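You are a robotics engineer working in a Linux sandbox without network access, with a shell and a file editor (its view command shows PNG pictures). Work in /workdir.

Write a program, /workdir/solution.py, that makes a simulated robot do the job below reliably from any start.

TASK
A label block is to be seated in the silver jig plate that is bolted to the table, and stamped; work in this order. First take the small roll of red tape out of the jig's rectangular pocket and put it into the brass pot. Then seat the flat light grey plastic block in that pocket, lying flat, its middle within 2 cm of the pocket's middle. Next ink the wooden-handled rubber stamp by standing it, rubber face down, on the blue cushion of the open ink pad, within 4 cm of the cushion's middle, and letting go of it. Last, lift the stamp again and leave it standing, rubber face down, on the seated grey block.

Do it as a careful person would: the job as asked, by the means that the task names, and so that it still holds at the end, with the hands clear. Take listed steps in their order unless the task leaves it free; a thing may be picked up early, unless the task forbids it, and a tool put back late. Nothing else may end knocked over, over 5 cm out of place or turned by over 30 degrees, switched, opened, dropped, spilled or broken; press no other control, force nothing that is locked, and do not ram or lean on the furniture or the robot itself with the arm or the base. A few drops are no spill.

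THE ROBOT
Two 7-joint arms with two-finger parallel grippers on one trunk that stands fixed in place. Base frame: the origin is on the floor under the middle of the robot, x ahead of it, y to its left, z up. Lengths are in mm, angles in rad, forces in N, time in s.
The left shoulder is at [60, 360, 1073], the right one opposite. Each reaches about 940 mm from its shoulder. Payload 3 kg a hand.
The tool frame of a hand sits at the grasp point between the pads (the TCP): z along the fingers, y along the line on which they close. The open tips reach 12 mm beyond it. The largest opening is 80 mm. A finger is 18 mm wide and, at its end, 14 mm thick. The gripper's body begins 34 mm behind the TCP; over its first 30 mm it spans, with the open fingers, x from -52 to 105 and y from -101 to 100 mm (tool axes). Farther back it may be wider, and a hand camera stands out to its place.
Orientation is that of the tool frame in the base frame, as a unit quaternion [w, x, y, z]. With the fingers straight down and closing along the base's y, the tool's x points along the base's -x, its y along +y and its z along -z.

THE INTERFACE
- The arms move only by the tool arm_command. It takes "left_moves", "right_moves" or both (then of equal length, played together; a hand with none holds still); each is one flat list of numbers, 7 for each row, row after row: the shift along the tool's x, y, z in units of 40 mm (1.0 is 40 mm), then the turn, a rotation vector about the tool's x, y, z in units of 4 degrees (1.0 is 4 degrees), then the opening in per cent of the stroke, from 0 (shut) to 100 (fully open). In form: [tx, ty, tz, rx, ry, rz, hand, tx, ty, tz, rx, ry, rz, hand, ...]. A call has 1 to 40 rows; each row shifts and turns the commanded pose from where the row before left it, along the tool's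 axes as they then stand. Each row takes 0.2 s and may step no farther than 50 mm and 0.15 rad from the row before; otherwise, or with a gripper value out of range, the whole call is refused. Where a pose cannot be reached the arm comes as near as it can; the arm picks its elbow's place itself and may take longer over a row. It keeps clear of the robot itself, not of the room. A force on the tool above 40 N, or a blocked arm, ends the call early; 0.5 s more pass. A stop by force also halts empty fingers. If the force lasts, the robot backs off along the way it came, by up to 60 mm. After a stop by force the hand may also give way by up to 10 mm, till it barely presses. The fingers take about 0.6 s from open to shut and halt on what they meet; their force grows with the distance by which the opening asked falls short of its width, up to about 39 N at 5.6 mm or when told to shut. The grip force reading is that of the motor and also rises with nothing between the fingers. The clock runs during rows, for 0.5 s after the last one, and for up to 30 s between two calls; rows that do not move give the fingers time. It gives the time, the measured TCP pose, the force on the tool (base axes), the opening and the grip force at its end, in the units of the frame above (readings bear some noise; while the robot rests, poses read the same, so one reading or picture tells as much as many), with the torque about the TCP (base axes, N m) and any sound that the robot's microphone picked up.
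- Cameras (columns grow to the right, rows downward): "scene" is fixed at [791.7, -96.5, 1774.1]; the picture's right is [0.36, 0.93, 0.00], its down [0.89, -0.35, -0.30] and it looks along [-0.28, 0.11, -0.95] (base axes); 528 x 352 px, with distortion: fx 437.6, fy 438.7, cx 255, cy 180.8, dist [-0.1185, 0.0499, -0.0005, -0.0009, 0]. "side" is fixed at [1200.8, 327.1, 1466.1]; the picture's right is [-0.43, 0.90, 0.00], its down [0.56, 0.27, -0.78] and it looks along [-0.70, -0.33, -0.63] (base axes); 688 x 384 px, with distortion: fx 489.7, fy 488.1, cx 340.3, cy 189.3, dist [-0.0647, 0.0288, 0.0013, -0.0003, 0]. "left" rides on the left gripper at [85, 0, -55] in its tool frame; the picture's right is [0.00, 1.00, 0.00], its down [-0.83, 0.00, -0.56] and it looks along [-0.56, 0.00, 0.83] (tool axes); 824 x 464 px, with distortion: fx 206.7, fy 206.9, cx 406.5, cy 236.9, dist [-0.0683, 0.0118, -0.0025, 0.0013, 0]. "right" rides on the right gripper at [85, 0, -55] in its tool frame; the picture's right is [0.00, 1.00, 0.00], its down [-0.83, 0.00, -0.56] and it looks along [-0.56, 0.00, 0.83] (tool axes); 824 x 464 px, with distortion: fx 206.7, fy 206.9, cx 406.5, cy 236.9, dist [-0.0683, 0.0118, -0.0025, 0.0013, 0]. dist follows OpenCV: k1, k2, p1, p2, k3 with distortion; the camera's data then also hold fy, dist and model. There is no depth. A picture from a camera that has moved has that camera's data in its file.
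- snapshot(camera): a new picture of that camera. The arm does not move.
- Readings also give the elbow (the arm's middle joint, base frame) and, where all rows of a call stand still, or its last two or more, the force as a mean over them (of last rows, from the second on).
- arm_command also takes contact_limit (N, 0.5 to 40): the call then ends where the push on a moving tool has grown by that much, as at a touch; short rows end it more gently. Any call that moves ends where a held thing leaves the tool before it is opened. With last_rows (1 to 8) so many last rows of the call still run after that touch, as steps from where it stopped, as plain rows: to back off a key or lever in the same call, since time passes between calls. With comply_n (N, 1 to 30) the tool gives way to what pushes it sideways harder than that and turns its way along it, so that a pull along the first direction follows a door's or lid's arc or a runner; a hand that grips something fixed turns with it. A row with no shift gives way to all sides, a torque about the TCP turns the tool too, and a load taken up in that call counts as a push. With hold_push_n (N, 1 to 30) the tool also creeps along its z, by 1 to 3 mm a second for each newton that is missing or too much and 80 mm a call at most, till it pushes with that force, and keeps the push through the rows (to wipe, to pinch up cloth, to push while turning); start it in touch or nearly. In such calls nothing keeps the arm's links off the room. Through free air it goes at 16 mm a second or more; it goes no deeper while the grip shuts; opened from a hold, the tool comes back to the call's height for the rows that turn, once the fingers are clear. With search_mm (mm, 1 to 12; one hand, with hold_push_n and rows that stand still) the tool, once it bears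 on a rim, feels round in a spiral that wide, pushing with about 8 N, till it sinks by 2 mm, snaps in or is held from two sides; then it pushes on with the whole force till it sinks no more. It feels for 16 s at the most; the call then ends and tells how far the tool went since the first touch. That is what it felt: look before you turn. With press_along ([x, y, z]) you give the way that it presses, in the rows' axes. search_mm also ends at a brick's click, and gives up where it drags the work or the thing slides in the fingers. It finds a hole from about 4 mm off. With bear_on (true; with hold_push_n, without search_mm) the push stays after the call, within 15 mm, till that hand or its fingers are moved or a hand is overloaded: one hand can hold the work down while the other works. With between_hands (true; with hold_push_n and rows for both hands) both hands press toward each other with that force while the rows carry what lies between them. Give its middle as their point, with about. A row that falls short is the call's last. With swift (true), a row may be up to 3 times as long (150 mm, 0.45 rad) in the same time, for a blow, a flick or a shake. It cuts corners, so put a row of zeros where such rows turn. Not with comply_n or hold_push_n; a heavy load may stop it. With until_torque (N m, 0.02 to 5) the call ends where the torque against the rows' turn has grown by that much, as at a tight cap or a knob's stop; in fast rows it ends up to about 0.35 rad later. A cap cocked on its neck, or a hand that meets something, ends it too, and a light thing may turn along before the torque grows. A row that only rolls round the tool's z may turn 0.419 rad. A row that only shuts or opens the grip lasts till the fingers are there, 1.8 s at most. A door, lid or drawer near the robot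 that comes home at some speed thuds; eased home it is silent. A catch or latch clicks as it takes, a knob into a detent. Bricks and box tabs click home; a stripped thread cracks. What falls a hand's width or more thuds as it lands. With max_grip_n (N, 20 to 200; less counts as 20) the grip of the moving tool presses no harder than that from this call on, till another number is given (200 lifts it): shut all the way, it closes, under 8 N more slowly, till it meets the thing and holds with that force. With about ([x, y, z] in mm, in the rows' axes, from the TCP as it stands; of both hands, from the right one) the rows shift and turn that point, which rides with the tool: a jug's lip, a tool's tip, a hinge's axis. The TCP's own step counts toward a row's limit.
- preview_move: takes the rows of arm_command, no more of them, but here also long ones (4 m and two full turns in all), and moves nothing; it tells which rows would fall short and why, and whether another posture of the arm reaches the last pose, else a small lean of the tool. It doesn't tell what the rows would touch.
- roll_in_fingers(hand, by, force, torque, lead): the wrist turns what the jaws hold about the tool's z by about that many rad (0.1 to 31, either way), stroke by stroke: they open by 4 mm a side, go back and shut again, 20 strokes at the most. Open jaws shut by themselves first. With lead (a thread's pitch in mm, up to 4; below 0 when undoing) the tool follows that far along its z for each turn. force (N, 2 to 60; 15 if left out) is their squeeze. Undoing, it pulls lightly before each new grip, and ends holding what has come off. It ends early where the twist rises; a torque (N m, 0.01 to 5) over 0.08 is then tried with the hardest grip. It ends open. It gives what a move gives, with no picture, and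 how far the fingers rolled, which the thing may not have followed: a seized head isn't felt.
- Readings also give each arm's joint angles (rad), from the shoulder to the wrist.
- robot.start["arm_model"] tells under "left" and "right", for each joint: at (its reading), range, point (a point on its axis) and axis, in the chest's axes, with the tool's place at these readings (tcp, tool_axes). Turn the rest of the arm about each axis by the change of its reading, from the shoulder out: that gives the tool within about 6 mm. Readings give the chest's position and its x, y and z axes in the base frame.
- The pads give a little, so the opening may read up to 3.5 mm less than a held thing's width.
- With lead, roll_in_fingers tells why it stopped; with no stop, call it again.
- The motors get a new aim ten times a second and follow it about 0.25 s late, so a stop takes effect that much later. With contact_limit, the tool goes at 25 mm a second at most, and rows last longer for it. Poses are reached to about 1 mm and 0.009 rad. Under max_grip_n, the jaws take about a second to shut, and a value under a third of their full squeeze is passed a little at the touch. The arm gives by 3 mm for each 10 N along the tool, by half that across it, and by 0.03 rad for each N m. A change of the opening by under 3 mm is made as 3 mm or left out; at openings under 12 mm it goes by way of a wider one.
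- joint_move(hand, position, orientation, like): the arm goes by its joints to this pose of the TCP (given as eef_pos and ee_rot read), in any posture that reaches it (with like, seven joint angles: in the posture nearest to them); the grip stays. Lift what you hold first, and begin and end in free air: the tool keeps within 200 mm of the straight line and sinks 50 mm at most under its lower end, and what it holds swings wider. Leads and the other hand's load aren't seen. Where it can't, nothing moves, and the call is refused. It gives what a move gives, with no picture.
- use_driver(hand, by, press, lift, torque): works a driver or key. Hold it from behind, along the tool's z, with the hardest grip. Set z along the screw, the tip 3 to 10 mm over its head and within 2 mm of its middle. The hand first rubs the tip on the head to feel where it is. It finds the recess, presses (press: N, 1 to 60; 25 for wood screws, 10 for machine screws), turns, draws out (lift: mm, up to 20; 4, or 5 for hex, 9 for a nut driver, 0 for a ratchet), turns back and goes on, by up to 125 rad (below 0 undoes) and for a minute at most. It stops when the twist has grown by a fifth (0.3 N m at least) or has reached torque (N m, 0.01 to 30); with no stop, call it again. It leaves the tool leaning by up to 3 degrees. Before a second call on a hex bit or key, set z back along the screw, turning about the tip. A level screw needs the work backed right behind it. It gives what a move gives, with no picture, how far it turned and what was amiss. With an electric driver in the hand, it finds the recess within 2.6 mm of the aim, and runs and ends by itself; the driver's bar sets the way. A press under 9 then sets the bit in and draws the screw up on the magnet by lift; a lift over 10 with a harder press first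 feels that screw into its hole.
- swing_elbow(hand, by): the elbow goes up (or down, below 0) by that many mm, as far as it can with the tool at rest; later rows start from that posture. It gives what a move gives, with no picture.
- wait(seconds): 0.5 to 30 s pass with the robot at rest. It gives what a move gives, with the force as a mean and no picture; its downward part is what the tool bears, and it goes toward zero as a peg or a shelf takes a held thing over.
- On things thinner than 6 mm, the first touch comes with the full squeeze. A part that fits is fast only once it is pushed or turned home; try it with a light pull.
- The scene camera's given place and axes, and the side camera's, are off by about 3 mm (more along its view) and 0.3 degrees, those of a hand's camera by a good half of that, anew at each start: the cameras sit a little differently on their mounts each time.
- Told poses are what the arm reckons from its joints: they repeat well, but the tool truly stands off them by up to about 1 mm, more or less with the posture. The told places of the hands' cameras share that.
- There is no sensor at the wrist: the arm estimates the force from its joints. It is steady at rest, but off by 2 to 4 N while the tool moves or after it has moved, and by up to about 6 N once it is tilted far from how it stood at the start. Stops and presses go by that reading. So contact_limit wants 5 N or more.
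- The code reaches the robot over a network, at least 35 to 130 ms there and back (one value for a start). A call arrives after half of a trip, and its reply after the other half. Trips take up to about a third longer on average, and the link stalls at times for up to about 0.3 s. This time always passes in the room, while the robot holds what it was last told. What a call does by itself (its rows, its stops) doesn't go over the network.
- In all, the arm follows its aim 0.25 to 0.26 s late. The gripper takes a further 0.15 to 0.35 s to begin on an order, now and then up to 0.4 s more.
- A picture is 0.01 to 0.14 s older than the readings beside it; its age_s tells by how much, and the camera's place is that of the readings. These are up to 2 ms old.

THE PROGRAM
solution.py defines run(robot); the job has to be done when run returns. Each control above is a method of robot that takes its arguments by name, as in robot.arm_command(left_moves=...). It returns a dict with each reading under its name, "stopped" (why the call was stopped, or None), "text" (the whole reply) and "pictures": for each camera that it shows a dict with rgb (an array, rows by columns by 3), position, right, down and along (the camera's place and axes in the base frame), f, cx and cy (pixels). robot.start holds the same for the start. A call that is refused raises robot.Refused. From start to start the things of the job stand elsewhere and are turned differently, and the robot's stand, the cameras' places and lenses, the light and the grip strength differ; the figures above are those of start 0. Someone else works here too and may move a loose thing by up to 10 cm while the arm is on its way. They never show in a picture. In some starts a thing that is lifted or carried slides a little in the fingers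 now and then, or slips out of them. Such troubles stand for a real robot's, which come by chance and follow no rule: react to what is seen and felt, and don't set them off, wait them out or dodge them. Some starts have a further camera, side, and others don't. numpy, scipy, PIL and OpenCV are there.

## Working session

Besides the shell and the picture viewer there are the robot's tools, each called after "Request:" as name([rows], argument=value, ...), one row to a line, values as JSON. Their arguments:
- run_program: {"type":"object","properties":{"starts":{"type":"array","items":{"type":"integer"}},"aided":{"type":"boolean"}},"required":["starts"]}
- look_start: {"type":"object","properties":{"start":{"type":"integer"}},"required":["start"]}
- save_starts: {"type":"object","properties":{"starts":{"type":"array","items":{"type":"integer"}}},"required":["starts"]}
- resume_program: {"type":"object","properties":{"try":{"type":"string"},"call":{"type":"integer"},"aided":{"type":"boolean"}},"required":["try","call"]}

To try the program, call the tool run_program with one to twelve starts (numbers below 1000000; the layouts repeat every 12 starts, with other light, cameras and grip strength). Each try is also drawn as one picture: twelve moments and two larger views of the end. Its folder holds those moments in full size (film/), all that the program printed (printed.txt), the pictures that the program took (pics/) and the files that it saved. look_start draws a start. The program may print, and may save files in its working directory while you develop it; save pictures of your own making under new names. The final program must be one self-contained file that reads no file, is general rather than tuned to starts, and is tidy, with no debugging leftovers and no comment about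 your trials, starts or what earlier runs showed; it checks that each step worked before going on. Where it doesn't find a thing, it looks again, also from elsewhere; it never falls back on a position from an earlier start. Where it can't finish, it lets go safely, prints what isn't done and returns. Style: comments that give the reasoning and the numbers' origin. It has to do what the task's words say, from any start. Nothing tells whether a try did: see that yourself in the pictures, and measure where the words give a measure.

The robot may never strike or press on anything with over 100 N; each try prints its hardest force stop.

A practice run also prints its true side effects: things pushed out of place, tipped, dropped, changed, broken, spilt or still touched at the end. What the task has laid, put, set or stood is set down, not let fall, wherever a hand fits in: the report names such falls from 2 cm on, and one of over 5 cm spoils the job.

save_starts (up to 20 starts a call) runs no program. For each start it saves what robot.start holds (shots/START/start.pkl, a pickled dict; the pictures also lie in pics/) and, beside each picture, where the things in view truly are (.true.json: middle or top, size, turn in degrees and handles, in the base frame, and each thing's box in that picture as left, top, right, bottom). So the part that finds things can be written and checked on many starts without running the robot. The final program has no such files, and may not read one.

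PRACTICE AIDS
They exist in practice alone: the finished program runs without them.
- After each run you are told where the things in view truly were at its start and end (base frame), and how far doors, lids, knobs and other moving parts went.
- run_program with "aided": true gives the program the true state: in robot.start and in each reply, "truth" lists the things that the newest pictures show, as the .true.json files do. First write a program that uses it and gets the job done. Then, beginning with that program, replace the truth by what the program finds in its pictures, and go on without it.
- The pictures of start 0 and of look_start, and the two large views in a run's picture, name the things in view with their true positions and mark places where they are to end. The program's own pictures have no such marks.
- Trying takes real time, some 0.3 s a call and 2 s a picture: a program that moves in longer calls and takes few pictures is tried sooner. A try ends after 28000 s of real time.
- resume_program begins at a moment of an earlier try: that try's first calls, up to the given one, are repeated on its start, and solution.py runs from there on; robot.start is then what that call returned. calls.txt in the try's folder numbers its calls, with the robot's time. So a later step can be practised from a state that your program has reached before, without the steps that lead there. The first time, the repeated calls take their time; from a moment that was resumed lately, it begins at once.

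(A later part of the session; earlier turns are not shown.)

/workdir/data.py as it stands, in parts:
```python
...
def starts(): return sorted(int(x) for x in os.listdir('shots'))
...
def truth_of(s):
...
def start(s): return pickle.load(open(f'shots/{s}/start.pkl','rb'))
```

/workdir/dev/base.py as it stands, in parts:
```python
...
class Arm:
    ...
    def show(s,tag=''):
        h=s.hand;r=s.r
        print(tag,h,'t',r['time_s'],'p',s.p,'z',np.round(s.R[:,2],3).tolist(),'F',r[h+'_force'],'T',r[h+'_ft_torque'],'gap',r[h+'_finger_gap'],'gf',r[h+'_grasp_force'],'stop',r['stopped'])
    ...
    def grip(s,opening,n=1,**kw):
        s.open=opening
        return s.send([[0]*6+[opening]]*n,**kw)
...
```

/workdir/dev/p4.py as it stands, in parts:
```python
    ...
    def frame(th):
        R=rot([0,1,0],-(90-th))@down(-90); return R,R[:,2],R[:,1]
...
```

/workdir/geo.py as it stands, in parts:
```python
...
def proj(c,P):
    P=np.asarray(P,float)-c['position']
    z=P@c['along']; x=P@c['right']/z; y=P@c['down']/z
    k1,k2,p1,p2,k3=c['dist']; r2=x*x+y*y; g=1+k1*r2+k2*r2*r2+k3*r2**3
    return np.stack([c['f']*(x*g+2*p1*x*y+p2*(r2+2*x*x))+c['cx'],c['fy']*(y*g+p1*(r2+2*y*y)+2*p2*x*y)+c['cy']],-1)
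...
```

View /tmp/a.png

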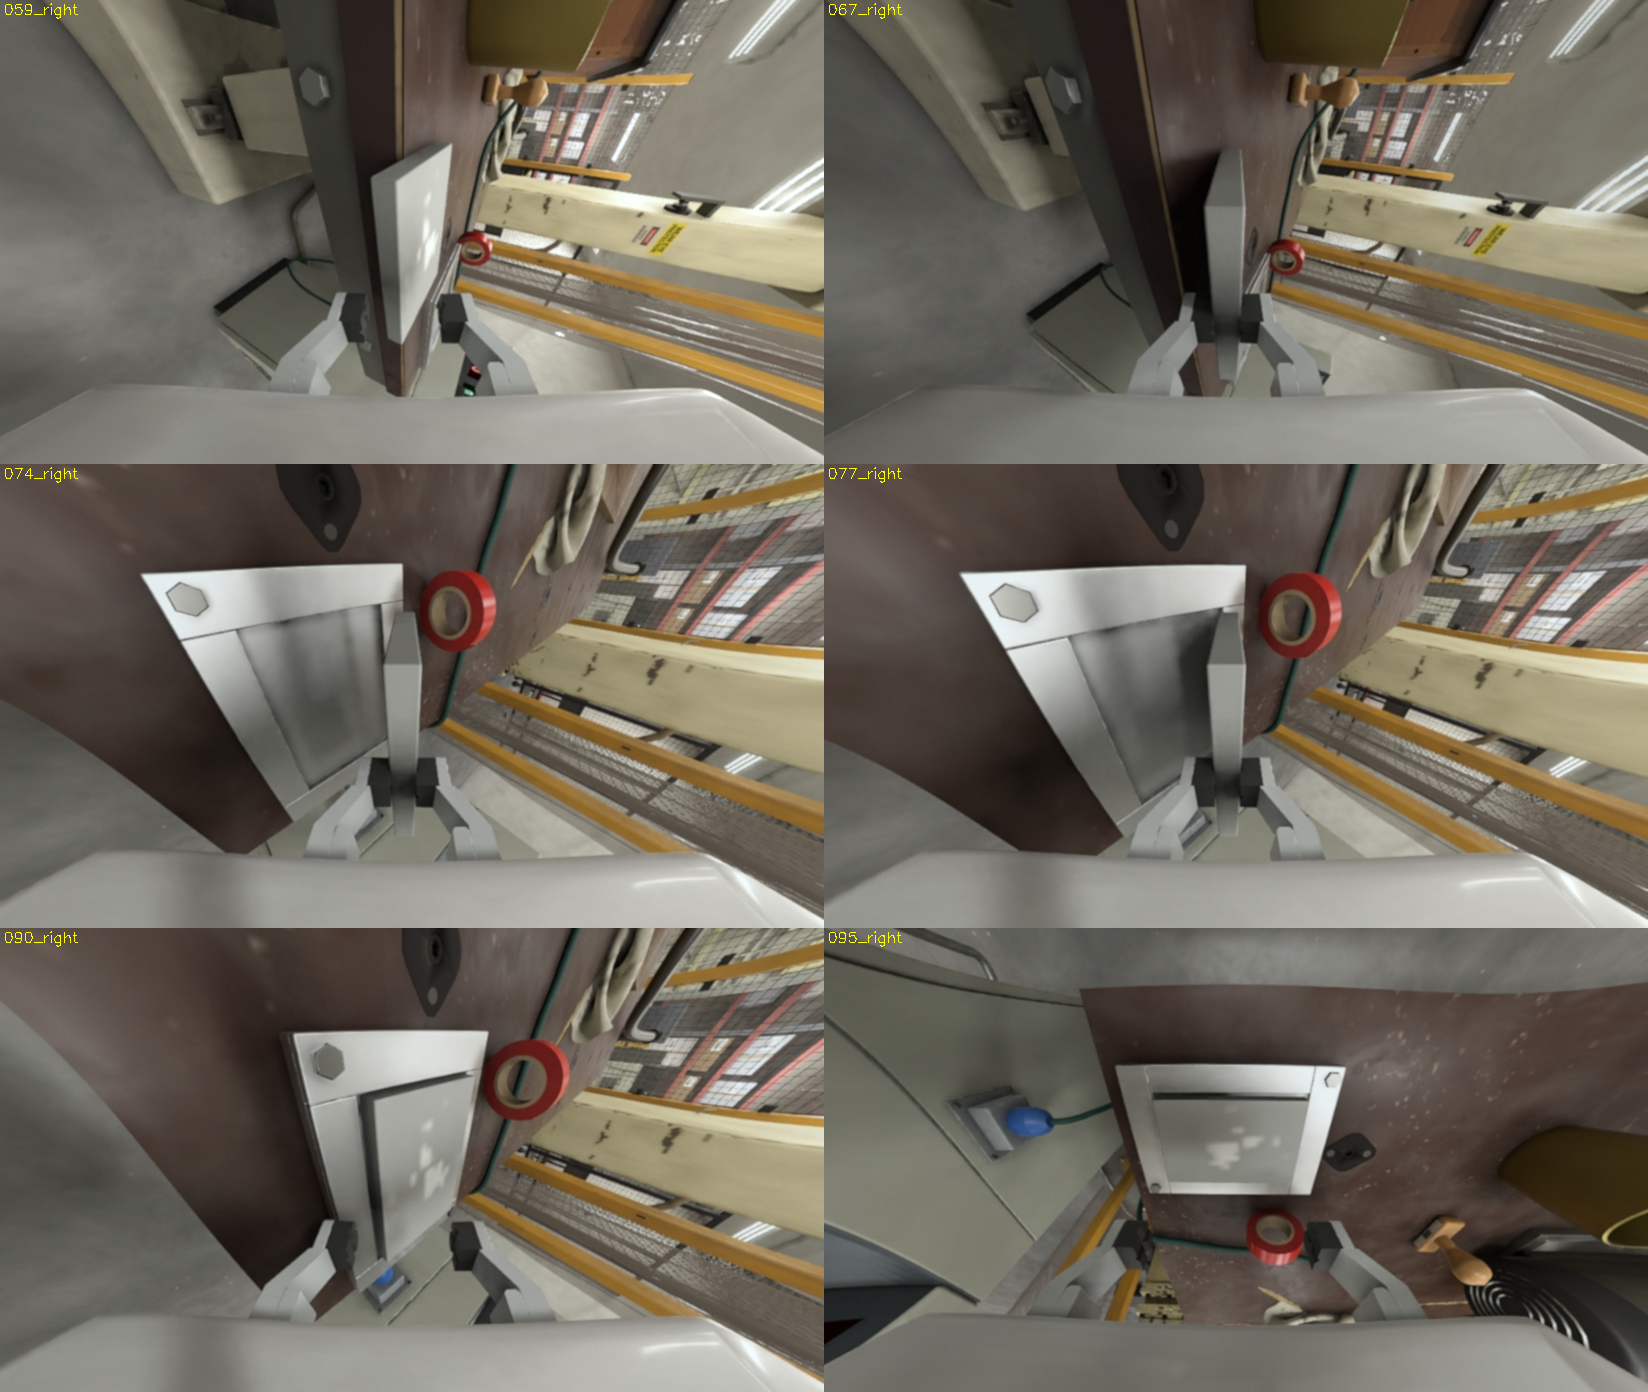

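```bash
mkdir -p /workdir/src && cd /workdir && cat > src/a_head.py <<'E'
"""Tape into the pot, block into the jig, ink the stamp, stand it on the block.

Lengths are in mm and angles in degrees, in the robot's base frame.  The sizes
of the things were measured on pictures of them and by touching them; where
they stand is found anew in the pictures, and again before each grip.
"""
import itertools

import cv2
import numpy as np
from scipy.optimize import minimize
from scipy.spatial.transform import Rotation

UP = np.array([0.0, 0.0, 1.0])
TABLE = 780.0                    # the bench top above the floor
TALLEST = 145.0                  # the spindle, the tallest thing on it, is 138 high
JIG = (170.0, 125.0, 15.0)       # length, width, height of the rim
POCKET = (124.0, 84.0, 10.0)     # length, width, height of the floor
BLOCK = (120.0, 80.0, 12.0)
CUSHION = (96.0, 58.0, 14.0)
PAD = (110.0, 144.0, 16.0)       # the open case: the lid lies beside the cushion
TAPE_RADIUS, TAPE_WIDTH = 31.0, 19.0
POT_RADIUS, POT_HEIGHT, POT_FLOOR = 42.0, 80.0, 4.0
KNOB = 62.0                      # the middle of the stamp's knob above its rubber


def turn(axis, angle):
    return Rotation.from_euler(axis, angle, degrees=True).as_matrix()


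def heading(angle):
    return np.array([np.cos(np.radians(angle)), np.sin(np.radians(angle)), 0.0])


def bearing(vector):
    return np.degrees(np.arctan2(vector[1], vector[0]))


def wrap(angle, period=360.0):
    return (angle + period / 2) % period - period / 2


def apart(a, b):
    """Distance on the level."""
    return float(np.hypot(a[0] - b[0], a[1] - b[1]))


def box(length, width, low, high, y=0.0):
    return np.array([(i * length / 2, y + j * width / 2, z)
                     for i in (-1, 1) for j in (-1, 1) for z in (low, high)])


def lathe(*rings):
    """A convex body of revolution, from (radius, height) pairs."""
    return np.array([radius * heading(angle) + z * UP
                     for radius, z in rings for angle in range(0, 360, 15)])


# Each shape is a list of convex parts.  The origin is in the middle of the
# underside, except for the tape, which has it in its centre.
SHAPES = {
    'tape': [lathe((TAPE_RADIUS, -TAPE_WIDTH / 2), (TAPE_RADIUS, TAPE_WIDTH / 2))],
    'pot': [lathe((33.5, 0), (POT_RADIUS, POT_HEIGHT))],
    'stamp': [box(62, 32, 2, 17), lathe((8.5, 17), (7, 34)),
              lathe((7, 34), (15, 57), (15, 68), (4, 78))],
    'pad': [box(PAD[0], PAD[1], 0, PAD[2], y=36.5)],
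    'block': [box(BLOCK[0], BLOCK[1], 0, BLOCK[2])],
    'jig': [box(JIG[0], JIG[1], 0, JIG[2])],
}
# What the cameras pick out of the flat things is their upper face alone.
FACES = {**SHAPES,
         'pad': [box(CUSHION[0], CUSHION[1], CUSHION[2], CUSHION[2])],
         'block': [box(BLOCK[0], BLOCK[1], BLOCK[2], BLOCK[2])],
         'jig': [box(JIG[0], JIG[1], JIG[2], JIG[2])]}


class Thing:
    """A thing at a pose.  `doubt` is how far off that pose may be."""

    def __init__(self, name, at, axes, doubt=0.0):
        self.name, self.at, self.axes, self.doubt = name, np.array(at, float), axes, doubt

    @property
    def yaw(self):
        return bearing(self.axes[:, 0])

    @property
    def upright(self):
        return abs(self.axes[2, 2]) > 0.9

    def parts(self, shapes=SHAPES):
        return [part @ self.axes.T + self.at for part in shapes[self.name]]

    def local(self, point):
        return (np.asarray(point) - self.at) @ self.axes

    def covers(self, point, size, margin=0.0):
        x, y, _ = self.local([point[0], point[1], self.at[2]])
        return abs(x) < size[0] / 2 + margin and abs(y) < size[1] / 2 + margin


class Setback(Exception):
    """A step did not go as planned; the job goes on from a fresh look."""

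E
cat > src/b_vision.py <<'E'

# ---------------------------------------------------------------- pictures

def disc(radius):
    size = 2 * max(int(round(radius)), 1) + 1
    return cv2.getStructuringElement(cv2.MORPH_ELLIPSE, (size, size))


def opened(mask, radius):
    return cv2.morphologyEx(mask.astype(np.uint8), cv2.MORPH_OPEN, disc(radius)) > 0


def closed(mask, radius):
    return cv2.morphologyEx(mask.astype(np.uint8), cv2.MORPH_CLOSE, disc(radius)) > 0


def grown(mask, radius):
    return cv2.dilate(mask.astype(np.uint8), disc(radius)) > 0


def paint(shape, outlines):
    """A mask of the convex hulls of sets of pixel positions."""
    mask = np.zeros(shape, np.uint8)
    for points in outlines:
        hull = cv2.convexHull(np.round(np.clip(points, -4000, 4000) * 16).astype(np.int32))
        cv2.fillConvexPoly(mask, hull, 1, cv2.LINE_8, 4)
    return mask


class View:
    """A picture without its lens distortion, sorted into colours."""

    BORDER = 30  # straightening pushes the picture's corners outward

    def __init__(self, picture, own_parts=()):
        self.at = np.array(picture['position'], float)
        self.axes = np.array([picture[key] for key in ('right', 'down', 'along')], float)
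        lens = np.array([[picture['f'], 0, picture['cx']],
                         [0, picture.get('fy', picture['f']), picture['cy']], [0, 0, 1]])
        self.lens = lens + [[0, 0, self.BORDER], [0, 0, self.BORDER], [0, 0, 0]]
        raw = np.asarray(picture['rgb'], np.float32)
        self.shape = tuple(side + 2 * self.BORDER for side in raw.shape[:2])
        maps = cv2.initUndistortRectifyMap(lens, np.array(picture.get('dist', [0.0] * 5)), None,
                                           self.lens, self.shape[::-1], cv2.CV_32FC1)
        rgb = cv2.remap(raw, *maps, cv2.INTER_LINEAR, borderMode=cv2.BORDER_REPLICATE)
        self.seen = cv2.remap(np.ones(raw.shape[:2], np.uint8), *maps, cv2.INTER_NEAREST) > 0
        self.sort_colours(cv2.GaussianBlur(rgb, (0, 0), 0.6))
        if len(own_parts):
            self.seen &= ~grown(self.outline(own_parts), 3)

    def sort_colours(self, rgb):
        """Colours are logs of red and blue over green, which shading leaves alone."""
        log = np.log(rgb + 4)
        red, blue = log[..., 0] - log[..., 1], log[..., 2] - log[..., 1]
        self.light = rgb[..., 1]
        clipped = rgb.max(axis=2) > 249
        # The floor and the robot are grey, so the commonest bright colour is the cast.
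        bright = self.seen & (self.light > 70) & ~clipped
        cast = np.array([0.04, -0.06])
        for radius in (0.12, 0.08, 0.05, 0.04):
            near = bright & (np.hypot(red - cast[0], blue - cast[1]) < radius)
            if near.any():
                cast = np.array([np.median(red[near]), np.median(blue[near])])
        red, yellow = red - cast[0], cast[1] - blue
        self.table = (red > 0.07) & (red < 0.42) & (yellow < 0.8 * red)
        self.grey = (np.hypot(red, yellow) < 0.09) | (rgb.min(axis=2) > 215)
        self.colour = {
            'tape': (red > 0.42) & (yellow < 0.5 * red),
            'pot': (yellow > 0.35) & (red > 0.1 * yellow) & (red < 0.42 * yellow),
            'stamp': (yellow > 0.18) & (red > 0.42 * yellow) & (red < 1.1 * yellow),
            'pad': (yellow < -0.2) & (red < -0.08),
        }

    def depth(self, points):
        return (points - self.at) @ self.axes[2]

    def project(self, points):
        local = (points - self.at) @ self.axes.T @ self.lens.T
        return local[..., :2] / np.maximum(local[..., 2:], 1.0)

    def at_height(self, pixel, z):
        """Where the ray through a pixel meets a level, or None."""
        ray = np.linalg.solve(self.lens, [pixel[0], pixel[1], 1.0]) @ self.axes
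        run = (z - self.at[2]) / ray[2]
        return self.at + run * ray if run > 0 else None

    def sample(self, image, points):
        """The image's values where a grid of points appears, 0 outside."""
        pixels = self.project(points).astype(np.float32)
        pixels[self.depth(points) < 5] = -9
        return cv2.remap(image.astype(np.float32), pixels, None, cv2.INTER_LINEAR)

    def outline(self, parts):
        return paint(self.shape, [self.project(part) for part in parts]) > 0

    def grain(self, point):
        """The width of one pixel on a level face at that point."""
        offset = point - self.at
        distance = np.linalg.norm(offset)
        slant = distance / max(abs(offset[2]), 1.0)
        return distance * np.sqrt(slant) / self.lens[0, 0]

    def in_sight(self, parts):
        """The share of a shape's corners that the picture can show."""
        return float(self.sample(self.seen, np.vstack(parts)[None]).mean())


def fit(view, weight, posed, units, size=160):
    """Move a shape till its outline holds the most weight.

    `posed` turns a vector of changes into a Thing, and `units` are the first
    steps.  The picture is enlarged to `size` pixels across the shape, so that
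    the outline settles on fractions of a pixel.
    """
    pixels = view.project(np.vstack(posed(np.zeros(len(units))).parts(FACES)))
    low, high = pixels.min(axis=0), pixels.max(axis=0)
    span = max(high - low) + 4
    scale, corner = size / span, low - 0.4 * span
    width, height = np.ceil((high - low + 0.8 * span) * scale).astype(int)
    crop = cv2.warpAffine(weight, np.column_stack([np.eye(2), -corner]) * scale, (width, height))

    def loss(steps):
        parts = posed(steps * units).parts(FACES)
        mask = paint(crop.shape, [(view.project(part) - corner) * scale for part in parts])
        return -float(np.dot(crop.ravel(), mask.ravel())) / scale ** 2

    steps = np.zeros(len(units))
    for stride in (1.0, 0.3):
        simplex = steps + np.vstack([np.zeros(len(units)), stride * np.eye(len(units))])
        best = minimize(loss, steps, method='Nelder-Mead', options={
            'initial_simplex': simplex, 'xatol': 0.02, 'fatol': np.inf, 'maxfev': 200})
        steps = best.x
    return posed(steps * units), -best.fun


def sliding(thing):
    """The poses of a thing that is shifted and turned on what it stands on."""
    def posed(change):
        axes = turn('z', change[2]) @ thing.axes if len(change) > 2 else thing.axes
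        return Thing(thing.name, thing.at + [change[0], change[1], 0.0], axes)
    return posed


class Patch:
    """A patch of one thing's colour, to be explained by a pose of that thing."""

    def __init__(self, view, name, mask):
        self.view, self.name = view, name
        rows, columns = np.nonzero(mask)
        self.middle = (columns.mean(), rows.mean())
        if len(FACES[name]) == 1:  # convex: the bore, or what stands in or on it, counts too
            mask = paint(view.shape, [np.column_stack([columns, rows])]) > 0
        self.mask = mask & view.seen
        # Other coloured things may stand in front, so they count neither way.
        others = np.any([opened(other, 2) for key, other in view.colour.items()], axis=0)
        self.open = view.seen & (self.mask | ~others)
        self.weight = cv2.GaussianBlur((self.mask - 0.5).astype(np.float32) * self.open, (0, 0), 1.5)

    def overlap(self, thing):
        outline = self.view.outline(thing.parts(FACES)) & self.open
        return (outline & self.mask).sum() / max((outline | self.mask).sum(), 1)

    def explain(self, guesses, units):
        """Fit the two likeliest guesses; gives the better and its overlap with the patch."""
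        def gain(thing):
            return self.weight[self.view.outline(thing.parts(FACES))].sum()
        fits = [fit(self.view, self.weight, sliding(guess), np.array(units))
                for guess in sorted(guesses, key=gain, reverse=True)[:2]]
        thing = max(fits, key=lambda found: found[1])[0]
        return thing, self.overlap(thing)


def patches(view, name):
    """The masks of the larger patches of a thing's colour, the largest first."""
    mask = view.colour[name] & view.seen
    if name == 'stamp':  # the tape's core and the pot's fringe have the colour of wood
        mask &= ~closed(opened(view.colour['tape'], 1), 8) & ~grown(opened(view.colour['pot'], 2), 2)
    mask = opened(mask, 1)
    count, labels, stats, _ = cv2.connectedComponentsWithStats(grown(mask, 2).astype(np.uint8))
    for label in 1 + np.argsort(-stats[1:, cv2.CC_STAT_AREA])[:12]:
        patch = mask & (labels == label)
        if patch.sum() >= 30:
            yield patch


def fit_plate(view, guess):
    """Settle the jig's or the block's upper face on its bright outline.

    The weight is brightness less its local mean, so only outlines count and
    a bright neighbour or the floor behind doesn't draw the face away.
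    """
    for blur in (6.0, 2.0):  # mm: first to catch the outline, then to be exact
        inside = view.outline(guess.parts(FACES)) & view.seen
        around = grown(inside, 20) & view.table & view.seen
        if inside.sum() < 50 or around.sum() < 50:
            return None
        dark, pale = np.median(view.light[around]), np.percentile(view.light[inside], 35)
        level = np.clip((view.light - dark) / max(pale - dark, 20.0), 0, 1)
        seen = view.seen.astype(np.float32)
        sigma = max(blur * view.lens[0, 0] / view.depth(guess.at), 1.0)
        fine, broad = [cv2.GaussianBlur(level * seen, (0, 0), s) / (cv2.GaussianBlur(seen, (0, 0), s) + 1e-3)
                       for s in (0.5 * sigma, 1.5 * sigma)]
        guess, _ = fit(view, (fine - broad) * seen, sliding(guess), np.array([blur, blur, blur / 2]), 360)
    return guess

E
cat > src/c_bench.py <<'E'

# ---------------------------------------------------------------- the bench

CELL = 5.0  # the maps' cells
# The maps cover all that the arms can reach, to either side.
CORNER = np.array([-500.0, -1300.0])
GRID = np.stack(np.meshgrid(np.arange(CORNER[0], 1200, CELL), np.arange(CORNER[1], 1300, CELL),
                            [0.0], indexing='ij'), axis=-1)[:, :, 0]


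def cells(points):
    """Map positions of points, as (column, row) like the pixels of a picture."""
    return ((np.asarray(points)[..., :2] - CORNER) / CELL)[..., ::-1]


def on_map(chart, points):
    index = np.round(cells(points)).astype(int)
    return chart[np.clip(index[..., 1], 0, chart.shape[0] - 1),
                 np.clip(index[..., 0], 0, chart.shape[1] - 1)]


def footprint(parts):
    return paint(GRID.shape[:2], [cells(part) for part in parts]) > 0


def inset(mask):
    """For each cell of a mask, the distance to the nearest cell outside it."""
    return cv2.distanceTransform(mask.astype(np.uint8), cv2.DIST_L2, 5) * CELL


class Bench:
    """What is known of the bench and of the things on it."""

    def __init__(self):
        self.things = {}
        self.top = self.inside = self.bare = self.unknown = None
        self.edge = self.inward = None  # a point of the front edge, and the way in from it

    # -- the top and its front edge

    def find_top(self, views):
        """The top is the hull of the largest stretch of its red-brown colour."""
        coloured = np.any([view.sample(view.table & view.seen, GRID + TABLE * UP) > 0.5
                           for view in views], axis=0)
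        self.bare = opened(closed(coloured, 1), 2)
        count, labels, stats, _ = cv2.connectedComponentsWithStats(closed(self.bare, 3).astype(np.uint8))
        if count < 2:
            raise Setback('the bench is not in sight')
        largest = 1 + np.argmax(stats[1:, cv2.CC_STAT_AREA])
        self.top = footprint([GRID[labels == largest]])
        self.inside = inset(self.top)
        points = GRID[self.top]
        nearest = points[np.argmin(np.linalg.norm(points, axis=1))]
        hull = cv2.convexHull(points[:, :2].astype(np.float32))[:, 0]
        sides = [(a, b) for a, b in zip(hull, np.roll(hull, -1, axis=0))
                 if abs(wrap(bearing(b - a) + 90 - bearing(nearest))) < 50]
        a, b = max(sides, key=lambda side: apart(*side))
        self.edge, self.inward = np.append((a + b) / 2, TABLE), bearing(b - a) + 90
        self.fit_edge(views[0], nearest, 450.0, 40.0)

    def fit_edge(self, view, near, span, slack):
        """Fit the front edge to where the top's colour ends; says whether it was seen."""
        inward, left = heading(self.inward), heading(self.inward + 90)
        foot = self.edge + left * ((near - self.edge) @ left)
        along, across = np.arange(-span, span, 4.0), np.arange(-slack, slack, 0.5)
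        grid = foot + along[:, None, None] * left + across[None, :, None] * inward
        colour = view.sample(view.table, grid)
        # The best place for a step from 0 to 1 in each line across the edge.
        step = np.argmin(np.cumsum(colour - 0.5, axis=1), axis=1)
        good = ((view.sample(view.seen, grid).min(axis=1) > 0.5)
                & (colour[:, :8].mean(axis=1) < 0.2) & (colour[:, -8:].mean(axis=1) > 0.8))
        if good.sum() < 20:
            return False
        points = np.column_stack([along, across[step]])[good].astype(np.float32)
        dx, dy, x, y = cv2.fitLine(points, cv2.DIST_WELSCH, 1.5, 0.001, 0.001).ravel()
        self.edge = foot + x * left + y * inward
        self.inward -= np.degrees(np.arctan(dy / dx))
        return True

    def from_edge(self, point):
        return float((point - self.edge) @ heading(self.inward))

    # -- the things

    def support(self, name, point):
        """The height of what a thing at that place would rest on."""
        height = TABLE
        jig, pad, block, pot = (self.things.get(key) for key in ('jig', 'pad', 'block', 'pot'))
        if jig and jig.covers(point, JIG):
            height += POCKET[2] if jig.covers(point, POCKET) else JIG[2]
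        if pad and pad.covers(point, CUSHION):
            height = TABLE + CUSHION[2]
        if block and name != 'block' and block.covers(point, BLOCK):
            height = block.at[2] + BLOCK[2]
        if pot and name == 'tape' and apart(pot.at, point) < POT_RADIUS:
            height = TABLE + POT_FLOOR
        return height

    def guesses(self, patch, posture, yaws):
        """Poses of a thing in one posture whose outlines sit on the patch."""
        view, name = patch.view, patch.name
        body = np.vstack(SHAPES[name]) @ posture.T
        face = np.vstack(FACES[name]) @ posture.T
        middle = (face.min(axis=0) + face.max(axis=0)) / 2
        lift = -min(body[:, 2].min(), 0.0)
        floor = TABLE
        for _ in range(2):  # the place tells the support, and the support the place
            point = view.at_height(patch.middle, floor + lift + middle[2])
            if point is None or on_map(self.inside, point) < 10:
                return []
            floor = TABLE if name in ('pot', 'pad') else self.support(name, point)
        point[2] = floor + lift + middle[2]
        return [Thing(name, point - turn('z', yaw) @ middle, turn('z', yaw) @ posture) for yaw in yaws]

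    def find_coloured(self, view, name):
        """The tape, pot, stamp or pad as this picture shows it, or None."""
        level, half_turn, full_turn = np.eye(3), range(0, 180, 20), range(0, 360, 20)
        postures = {'pot': [(level, [0])], 'pad': [(level, half_turn)],
                    'tape': [(level, [0]), (turn('x', 90), half_turn)],
                    # Fallen, it lies on a long side or leans on an end and the knob.
                    'stamp': [(level, half_turn), (turn('x', 91), full_turn),
                              (turn('y', 109), full_turn)]}[name]
        best, best_overlap = None, 0.6
        for mask in patches(view, name):
            patch = Patch(view, name, mask)
            for posture, yaws in postures:
                guesses = self.guesses(patch, posture, yaws)
                if not guesses or best_overlap > 0.85:
                    continue
                expected = view.outline(guesses[0].parts(FACES)) & patch.open
                if not 0.4 < patch.mask.sum() / max(expected.sum(), 1) < 2.5:
                    continue
                thing, overlap = patch.explain(guesses, (6.0, 6.0, 10.0) if len(yaws) > 1 else (6.0, 6.0))
                if overlap > best_overlap and view.in_sight(thing.parts(FACES)) > 0.6:
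                    best, best_overlap = thing, overlap
        if best and name == 'pad':  # the lid is on the side where the bench is hidden
            flipped = Thing(name, best.at, turn('z', 180) @ best.axes)
            best = min(best, flipped, key=lambda pad: view.sample(
                view.table, (box(70, 30, 5, 5, y=75) @ pad.axes.T + pad.at)[None]).mean())
        if best:
            best.overlap = best_overlap
        return best

    def find_plate(self, view, name):
        """The jig or the block: a pale grey rectangle of its size with the bench around it."""
        length, width, height = JIG if name == 'jig' else BLOCK
        level = GRID + (TABLE + height) * UP
        seen = (view.sample(view.seen, level) > 0.5) & self.top
        table = (view.sample(view.table, level) > 0.5) & seen
        if table.sum() < 200:
            return None
        # Against the bench the plates are twice as bright or more; glare and the pad's lid less.
        light = view.sample(view.light, level)
        pale = (view.sample(view.grey, level) > 0.5) & (light > 1.6 * np.median(light[table]))
        others = [part for key, thing in self.things.items()
                  if key != name and key in ('jig', 'pad') for part in thing.parts()]
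        seen &= ~footprint(others) & ~grown(view.sample(view.colour['tape'], level) > 0.5, 1)
        inner = np.where(pale, 1.0, np.where(table, -1.0, 0.0)).astype(np.float32) * seen
        outer = (table & seen).astype(np.float32)
        best, best_score = None, 1.0
        for yaw in range(0, 180, 6):
            face, rim = [paint((53, 53), [cells(box(length + more, width + more, 0, 0) @ turn('z', yaw).T
                                                + np.append(CORNER + 26 * CELL, 0))]).astype(np.float32)
                         for more in (-5, 25)]
            rim -= face
            score = (cv2.filter2D(inner, -1, face / face.sum()) + 0.7 * cv2.filter2D(outer, -1, rim / rim.sum()))
            cell = np.unravel_index(np.argmax(score), score.shape)
            if score[cell] > best_score:
                best, best_score = Thing(name, GRID[cell] + TABLE * UP, turn('z', yaw)), score[cell]
        found = best and fit_plate(view, best)
        if found:
            found.overlap = best_score
        return found
E
cat > build.py <<'E'
import sys,glob
parts=sorted(glob.glob('/workdir/src/[a-m]_*.py'))+sys.argv[2:]
open(sys.argv[1],'w').write(''.join(open(p).read() for p in parts))
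E
cat > t_scene.py <<'E'
import sys,time,os; os.system('python3 build.py /tmp/sol.py'); sys.path.insert(0,'/tmp')
from sol import *; import data
np.set_printoptions(precision=1,suppress=True,linewidth=200)
TN={'tape':'tape','pot':'pot','stamp':'stamp','pad':'cushion','block':'block','jig':'jig'}
for s in ([int(a) for a in sys.argv[1:]] or data.starts()):
    st=data.start(s); T=data.truth_of(s); t0=time.time()
    v=View(st['pictures']['scene']); b=Bench(); b.find_top([v])
    out=f"{s:6d} n{wrap(b.inward-T['jig'][3]-90):5.1f} e{b.from_edge(T['jig'][:3])-110:5.1f}"
    for n in ('pad','jig','block','pot','tape','stamp'):
        th=b.find_plate(v,n) if n in('jig','block') else b.find_coloured(v,n)
        if th is None: out+=f' |{n} ---- MISS ----'; continue
        b.things[n]=th; t=T[TN[n]]
        out+=f" |{n} {apart(th.at,t):4.1f}"+(f" {wrap(th.yaw-t[3],360 if n=='pad' else 180):4.0f}" if n not in('pot','tape') else '')+f" {th.overlap:.2f}"+('' if th.upright else ' LYING')
    print(out,f'{time.time()-t0:.1f}s')
E
python3 t_scene.py
```

```text
     0 n -0.1 e  1.3 |pad  2.9    2 0.80 |jig  3.8   -0 1.43 |block  3.7   -0 1.54 |pot  2.9 0.91 |tape  4.7 0.88 |stamp  2.9    1 0.91 1.6s
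     1 n  0.0 e  1.9 |pad  4.0    1 0.81 |jig  3.1   -0 1.46 |block  1.9   -0 1.42 |pot  1.3 0.88 |tape  2.0 0.90 |stamp  1.3    0 0.90 1.6s
     2 n  0.2 e  2.1 |pad 10.7    1 0.81 |jig  7.5    0 1.37 |block  9.8    0 1.52 |pot  8.2 0.96 |tape  6.9 0.87 |stamp 10.0   -0 0.93 1.7s
     3 n -0.0 e -0.5 |pad  5.9 -179 0.81 |jig  3.9   -0 1.42 |block  3.1    0 1.53 |pot  4.7 0.88 |tape  3.2 0.86 |stamp  2.4    0 0.92 1.6s
     4 n -0.2 e -1.7 |pad  7.2   -1 0.82 |jig  8.0   -0 1.32 |block  7.1   -0 1.60 |pot  6.3 0.96 |tape  7.5 0.91 |stamp  6.4    1 0.92 1.7s
     5 n -0.1 e 10.3 |pad  8.6  180 0.79 |jig  8.8   -0 1.41 |block  8.7   -0 1.42 |pot  6.3 0.92 |tape  8.3 0.92 |stamp  7.8    3 0.94 1.7s
     6 n  0.5 e -0.1 |pad  5.6    1 0.80 |jig ---- MISS ---- |block  6.3    0 1.17 |pot  4.3 0.97 |tape ---- MISS ---- |stamp  5.8    1 0.90 1.5s
     7 n  0.2 e  4.6 |pad  7.0    0 0.80 |jig  4.6    0 1.45 |block  5.5    0 1.44 |pot  6.0 0.92 |tape  3.7 0.89 |stamp  5.4   -0 0.94 1.8s
     8 n -0.1 e  0.5 |pad  2.6    1 0.83 |jig  5.4   -0 1.47 |block  3.8   -0 1.55 |pot  2.5 0.95 |tape  3.9 0.90 |stamp  2.6   -1 0.94 1.7s
     9 n  0.3 e  0.4 |pad  3.6    0 0.81 |jig  5.1    0 1.42 |block  3.7    0 1.34 |pot  3.4 0.97 |tape  4.3 0.93 |stamp  3.9   -2 0.90 1.6s
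    10 n  0.1 e  2.0 |pad  5.7    1 0.80 |jig ---- MISS ---- |block  3.6   -0 1.09 |pot  3.2 0.89 |tape ---- MISS ---- |stamp  4.4    0 0.93 1.6s
    11 n  0.1 e  9.9 |pad 10.5   -1 0.81 |jig  9.4    0 1.41 |block  9.8    0 1.48 |pot  9.5 0.97 |tape  9.8 0.89 |stamp  9.1    1 0.93 1.7s
    12 n -0.3 e  3.4 |pad  5.8    1 0.80 |jig  6.4   -0 1.43 |block  6.2   -0 1.59 |pot  6.2 0.97 |tape  7.6 0.87 |stamp  6.5    2 0.93 1.7s
    13 n  0.1 e -5.1 |pad  2.7    0 0.81 |jig  4.5    0 1.40 |block  3.5    0 1.40 |pot  3.2 0.96 |tape  4.9 0.88 |stamp  2.8    2 0.91 1.6s
    14 n  0.2 e  0.7 |pad  5.4   -1 0.79 |jig  4.6    0 1.25 |block  5.0    0 1.56 |pot  4.7 0.95 |tape  4.6 0.88 |stamp  4.9    0 0.92 1.8s
    15 n -0.3 e -2.1 |pad  6.4 -180 0.86 |jig ---- MISS ---- |block  4.9   -0 1.59 |pot  6.7 0.98 |tape  7.1 0.91 |stamp  5.9   -1 0.93 1.5s
    16 n -0.0 e -1.1 |pad  1.5    0 0.81 |jig  1.1   -0 1.42 |block  1.4   -0 1.61 |pot  2.5 0.98 |tape  0.4 0.91 |stamp  1.5    0 0.94 1.6s
    17 n  0.0 e -2.6 |pad  5.9  180 0.80 |jig  6.7    0 1.36 |block  5.6    0 1.29 |pot  6.0 0.96 |tape  7.2 0.83 |stamp  5.1    1 0.91 1.6s
    18 n -2.1 e -1.8 |pad  0.5   -0 0.80 |jig ---- MISS ---- |block ---- MISS ---- |pot  1.7 0.95 |tape ---- MISS ---- |stamp  1.7   -0 0.89 1.4s
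    19 n  0.2 e  1.7 |pad  3.4    2 0.82 |jig  6.2   -0 1.42 |block  5.0    0 1.36 |pot  5.8 0.89 |tape  6.2 0.88 |stamp  5.7    0 0.88 1.5s
    20 n -0.2 e  4.5 |pad  4.5    0 0.83 |jig  4.5    0 1.39 |block  3.1    0 1.53 |pot  4.8 0.96 |tape  3.0 0.88 |stamp  3.8    0 0.94 1.6s
    21 n -0.2 e -2.2 |pad  4.0   -1 0.81 |jig  2.1   -0 1.36 |block  3.5    0 1.44 |pot  3.6 0.95 |tape  3.2 0.96 |stamp  2.5   -2 0.93 1.6s
    22 n  0.2 e -4.2 |pad  4.2   -2 0.79 |jig ---- MISS ---- |block  2.9    0 1.21 |pot  3.3 0.95 |tape ---- MISS ---- |stamp  2.4    1 0.91 1.5s
    23 n -0.1 e  7.1 |pad  3.5    6 0.81 |jig  9.5   -0 1.44 |block  7.9   -0 1.44 |pot  6.6 0.86 |tape  8.1 0.88 |stamp  7.4   -0 0.93 1.6s
    24 n -0.4 e 10.6 |pad  8.7   -1 0.80 |jig 10.5   -0 1.30 |block  9.5   -0 1.54 |pot  8.0 0.97 |tape 11.0 0.93 |stamp  9.3   -0 0.94 1.6s
    25 n -0.1 e -2.7 |pad  9.5   -1 0.81 |jig  8.7   -0 1.40 |block  9.3    0 1.42 |pot  9.8 0.93 |tape 10.5 0.87 |stamp  8.5    0 0.92 1.8s
    26 n  0.1 e  3.4 |pad  5.1    1 0.78 |jig  5.0   -0 1.28 |block  5.7    0 1.53 |pot  4.4 0.90 |tape  5.6 0.85 |stamp  6.9    3 0.93 1.6s
    27 n  0.2 e  0.4 |pad  5.3 -178 0.80 |jig  4.9    0 1.41 |block  4.5    0 1.61 |pot  5.8 0.90 |tape  4.8 0.93 |stamp  7.2   -1 0.89 1.6s
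    28 n  0.3 e  1.5 |pad  4.2    1 0.81 |jig  2.4    0 1.44 |block  3.9    0 1.62 |pot  4.8 0.97 |tape  4.0 0.89 |stamp  2.8   -2 0.92 1.6s
    29 n -0.2 e -1.5 |pad  4.1  180 0.81 |jig  4.0    0 1.42 |block  4.2   -0 1.39 |pot  7.9 0.88 |tape  5.0 0.89 |stamp  5.7    6 0.93 1.6s
    30 n -0.2 e  4.3 |pad  3.2    1 0.81 |jig ---- MISS ---- |block 708.8  -22 1.15 |pot  3.7 0.96 |tape ---- MISS ---- |stamp  3.9    0 0.92 1.5s
    31 n  0.0 e -1.5 |pad  4.0    0 0.80 |jig  2.1   -0 1.44 |block  2.4   -0 1.45 |pot  2.6 0.98 |tape  1.8 0.91 |stamp  2.7   -0 0.92 1.4s
    32 n -2.1 e -3.5 |pad  5.5    2 0.81 |jig  7.4    0 1.47 |block  7.0    0 1.48 |pot  5.7 0.96 |tape  9.3 0.90 |stamp  6.7   -0 0.94 1.6s
    33 n -0.0 e -2.0 |pad  5.5    1 0.81 |jig  5.8   -0 1.28 |block  5.4   -0 1.43 |pot  5.9 0.96 |tape  7.2 0.94 |stamp  5.9   -1 0.92 1.5s
    34 n  0.1 e -3.5 |pad  6.0    0 0.80 |jig ---- MISS ---- |block ---- MISS ---- |pot  6.6 0.93 |tape ---- MISS ---- |stamp  5.4    1 0.92 1.4s
    35 n  0.1 e -0.2 |pad  4.3   -0 0.81 |jig  4.5    0 1.14 |block  4.3    0 1.51 |pot  3.6 0.97 |tape  3.3 0.93 |stamp  3.0   -0 0.88 1.7s
    36 n -0.3 e  0.2 |pad  2.6    1 0.79 |jig  0.4    0 1.41 |block  0.8   -0 1.55 |pot  1.3 0.97 |tape  2.6 0.86 |stamp  2.5    2 0.91 1.8s
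    37 n -0.3 e  1.4 |pad  2.9   -0 0.81 |jig  1.8   -0 1.41 |block  0.9   -0 1.28 |pot  1.6 0.97 |tape  1.8 0.86 |stamp  1.4    1 0.89 1.7s
    38 n  0.1 e -9.2 |pad  9.0    2 0.80 |jig  9.2    0 1.42 |block  9.3   -0 1.57 |pot 10.6 0.96 |tape 10.5 0.91 |stamp  9.9   -1 0.91 1.7s
    39 n  3.3 e-13.4 |pad  6.6 -179 0.80 |jig  9.1   -0 1.09 |block  8.0   -0 1.58 |pot  8.5 0.93 |tape  8.6 0.85 |stamp  7.8    3 0.89 1.6s
  1040 n  0.1 e  0.6 |pad  2.6    1 0.81 |jig  4.3   -0 1.45 |block  4.1   -0 1.45 |pot  4.4 0.98 |tape  5.8 0.88 |stamp  3.7    2 0.93 1.8s
  1041 n -0.1 e -2.9 |pad  4.7    1 0.80 |jig  2.5   -0 1.39 |block  4.0   -0 1.44 |pot  4.2 0.97 |tape  3.9 0.89 |stamp  3.7   -1 0.93 1.7s
  1042 n -0.2 e  4.2 |pad  2.8   -1 0.80 |jig  8.4    0 1.39 |block  6.2   -0 1.48 |pot  3.7 0.96 |tape  8.0 0.92 |stamp  5.8    1 0.92 1.7s
  1043 n  0.2 e -2.1 |pad  3.0    4 0.83 |jig  2.3    0 1.43 |block  2.0    0 1.40 |pot  1.3 0.95 |tape  2.3 0.93 |stamp  2.3    0 0.91 1.6s
  1044 n -0.1 e -0.6 |pad  0.4    0 0.81 |jig  0.5    0 1.49 |block  0.7    0 1.56 |pot  1.7 0.97 |tape  1.8 0.89 |stamp  0.1   -1 0.93 1.7s
  1045 n -0.1 e  4.5 |pad  4.7    0 0.81 |jig  5.2   -0 1.48 |block  4.5   -0 1.38 |pot  5.2 0.98 |tape  5.1 0.85 |stamp  4.2    0 0.93 1.8s
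  1046 n -0.2 e -2.7 |pad  3.9    1 0.83 |jig  3.8    0 1.40 |block  4.2    0 1.61 |pot  5.6 0.92 |tape  5.0 0.88 |stamp  4.2   -0 0.92 1.7s
  1047 n -1.6 e  1.3 |pad  6.9 -178 0.81 |jig  5.3    0 1.43 |block  5.5    0 1.64 |pot  4.1 0.92 |tape  6.0 0.92 |stamp  4.8    1 0.95 1.8s
  1048 n -0.3 e  3.1 |pad  3.2   -0 0.81 |jig  5.6   -0 1.37 |block  3.6   -0 1.60 |pot  2.6 0.96 |tape  5.1 0.91 |stamp  2.7   -0 0.92 1.8s
  1049 n  0.2 e -1.6 |pad  3.2 -179 0.80 |jig ---- MISS ---- |block  3.4   -0 1.35 |pot  2.9 0.98 |tape  0.6 0.92 |stamp  4.1    1 0.92 1.6s
  1050 n  0.5 e -5.7 |pad  1.3    1 0.80 |jig  6.1    1 1.15 |block  4.9    1 1.49 |pot  2.4 0.89 |tape 18.7 0.88 LYING |stamp  2.4    1 0.91 1.9s
  1051 n -0.1 e -2.9 |pad  8.3    1 0.81 |jig  8.0   -0 1.42 |block  7.4    0 1.38 |pot  8.1 0.96 |tape  8.1 0.89 |stamp  7.0   -1 0.93 1.7s
 77777 n -0.1 e  6.3 |pad  4.0 -180 0.80 |jig  4.8    0 1.39 |block  4.7   -0 1.40 |pot  4.3 0.97 |tape  4.0 0.91 |stamp  3.9    1 0.91 1.8s
 88888 n  0.6 e -0.8 |pad  3.5    0 0.80 |jig  4.1   -0 1.26 |block  3.6    0 1.61 |pot  3.6 0.92 |tape  2.4 0.88 |stamp  2.8    1 0.88 1.7s
 99999 n -0.0 e  1.5 |pad  1.8  180 0.81 |jig ---- MISS ---- |block  1.4    0 1.22 |pot  1.9 0.90 |tape ---- MISS ---- |stamp  2.5    0 0.94 1.6s
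123456 n  0.0 e  0.5 |pad  3.2    2 0.82 |jig  3.7   -0 1.36 |block  4.1    0 1.60 |pot  4.7 0.97 |tape  3.9 0.83 |stamp  3.0    4 0.91 1.7s
234567 n -0.3 e  9.5 |pad  8.4 -179 0.81 |jig  9.7   -0 1.53 |block  9.2   -0 1.62 |pot  9.0 0.93 |tape 10.9 0.94 |stamp  9.1    1 0.93 1.7s
345678 n -0.3 e  3.1 |pad  6.1    1 0.80 |jig ---- MISS ---- |block  5.6    0 1.39 |pot  7.6 0.88 |tape  0.4 0.84 LYING |stamp  6.9    0 0.89 1.7s
456789 n -0.0 e  1.5 |pad  0.9   -1 0.78 |jig  3.9    0 1.40 |block  2.6    0 1.44 |pot  1.5 0.96 |tape  5.0 0.89 |stamp  4.3   -2 0.92 1.8s
567893 n -0.1 e 12.2 |pad 11.3 -180 0.79 |jig ---- MISS ---- |block 12.6    0 1.35 |pot 11.4 0.95 |tape 18.9 0.92 |stamp 10.8   -0 0.93 1.6s
```

```bash
cd /workdir && cat > t_dbg.py <<'E'
import sys,time,os; os.system('python3 build.py /tmp/sol.py'); sys.path.insert(0,'/tmp')
from sol import *; import data
ims=[]
for s in [int(a) for a in sys.argv[1:]]:
    st=data.start(s); v=View(st['pictures']['scene']); b=Bench(); b.find_top([v])
    L=v.sample(v.light,GRID+TABLE*UP); t=v.sample(v.table&v.seen,GRID+TABLE*UP)>0.5
    im=np.repeat(L[...,None],3,2).clip(0,255).astype(np.uint8)
    im[t]=(40,40,140); im[b.bare]=(40,90,160)
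    im[b.top&(b.inside<6)]=(0,255,0)
    ims.append(cv2.resize(im[100:340,100:460],None,fx=1.4,fy=1.4))
while len(ims)%3: ims.append(ims[0]*0)
cv2.imwrite('/tmp/a.png',np.vstack([np.hstack(ims[i:i+3]) for i in range(0,len(ims),3)]))
E
python3 t_dbg.py 6 10 15 18 30 34 39 1049 345678 567893 32 1050
```

```text
(no output)
```

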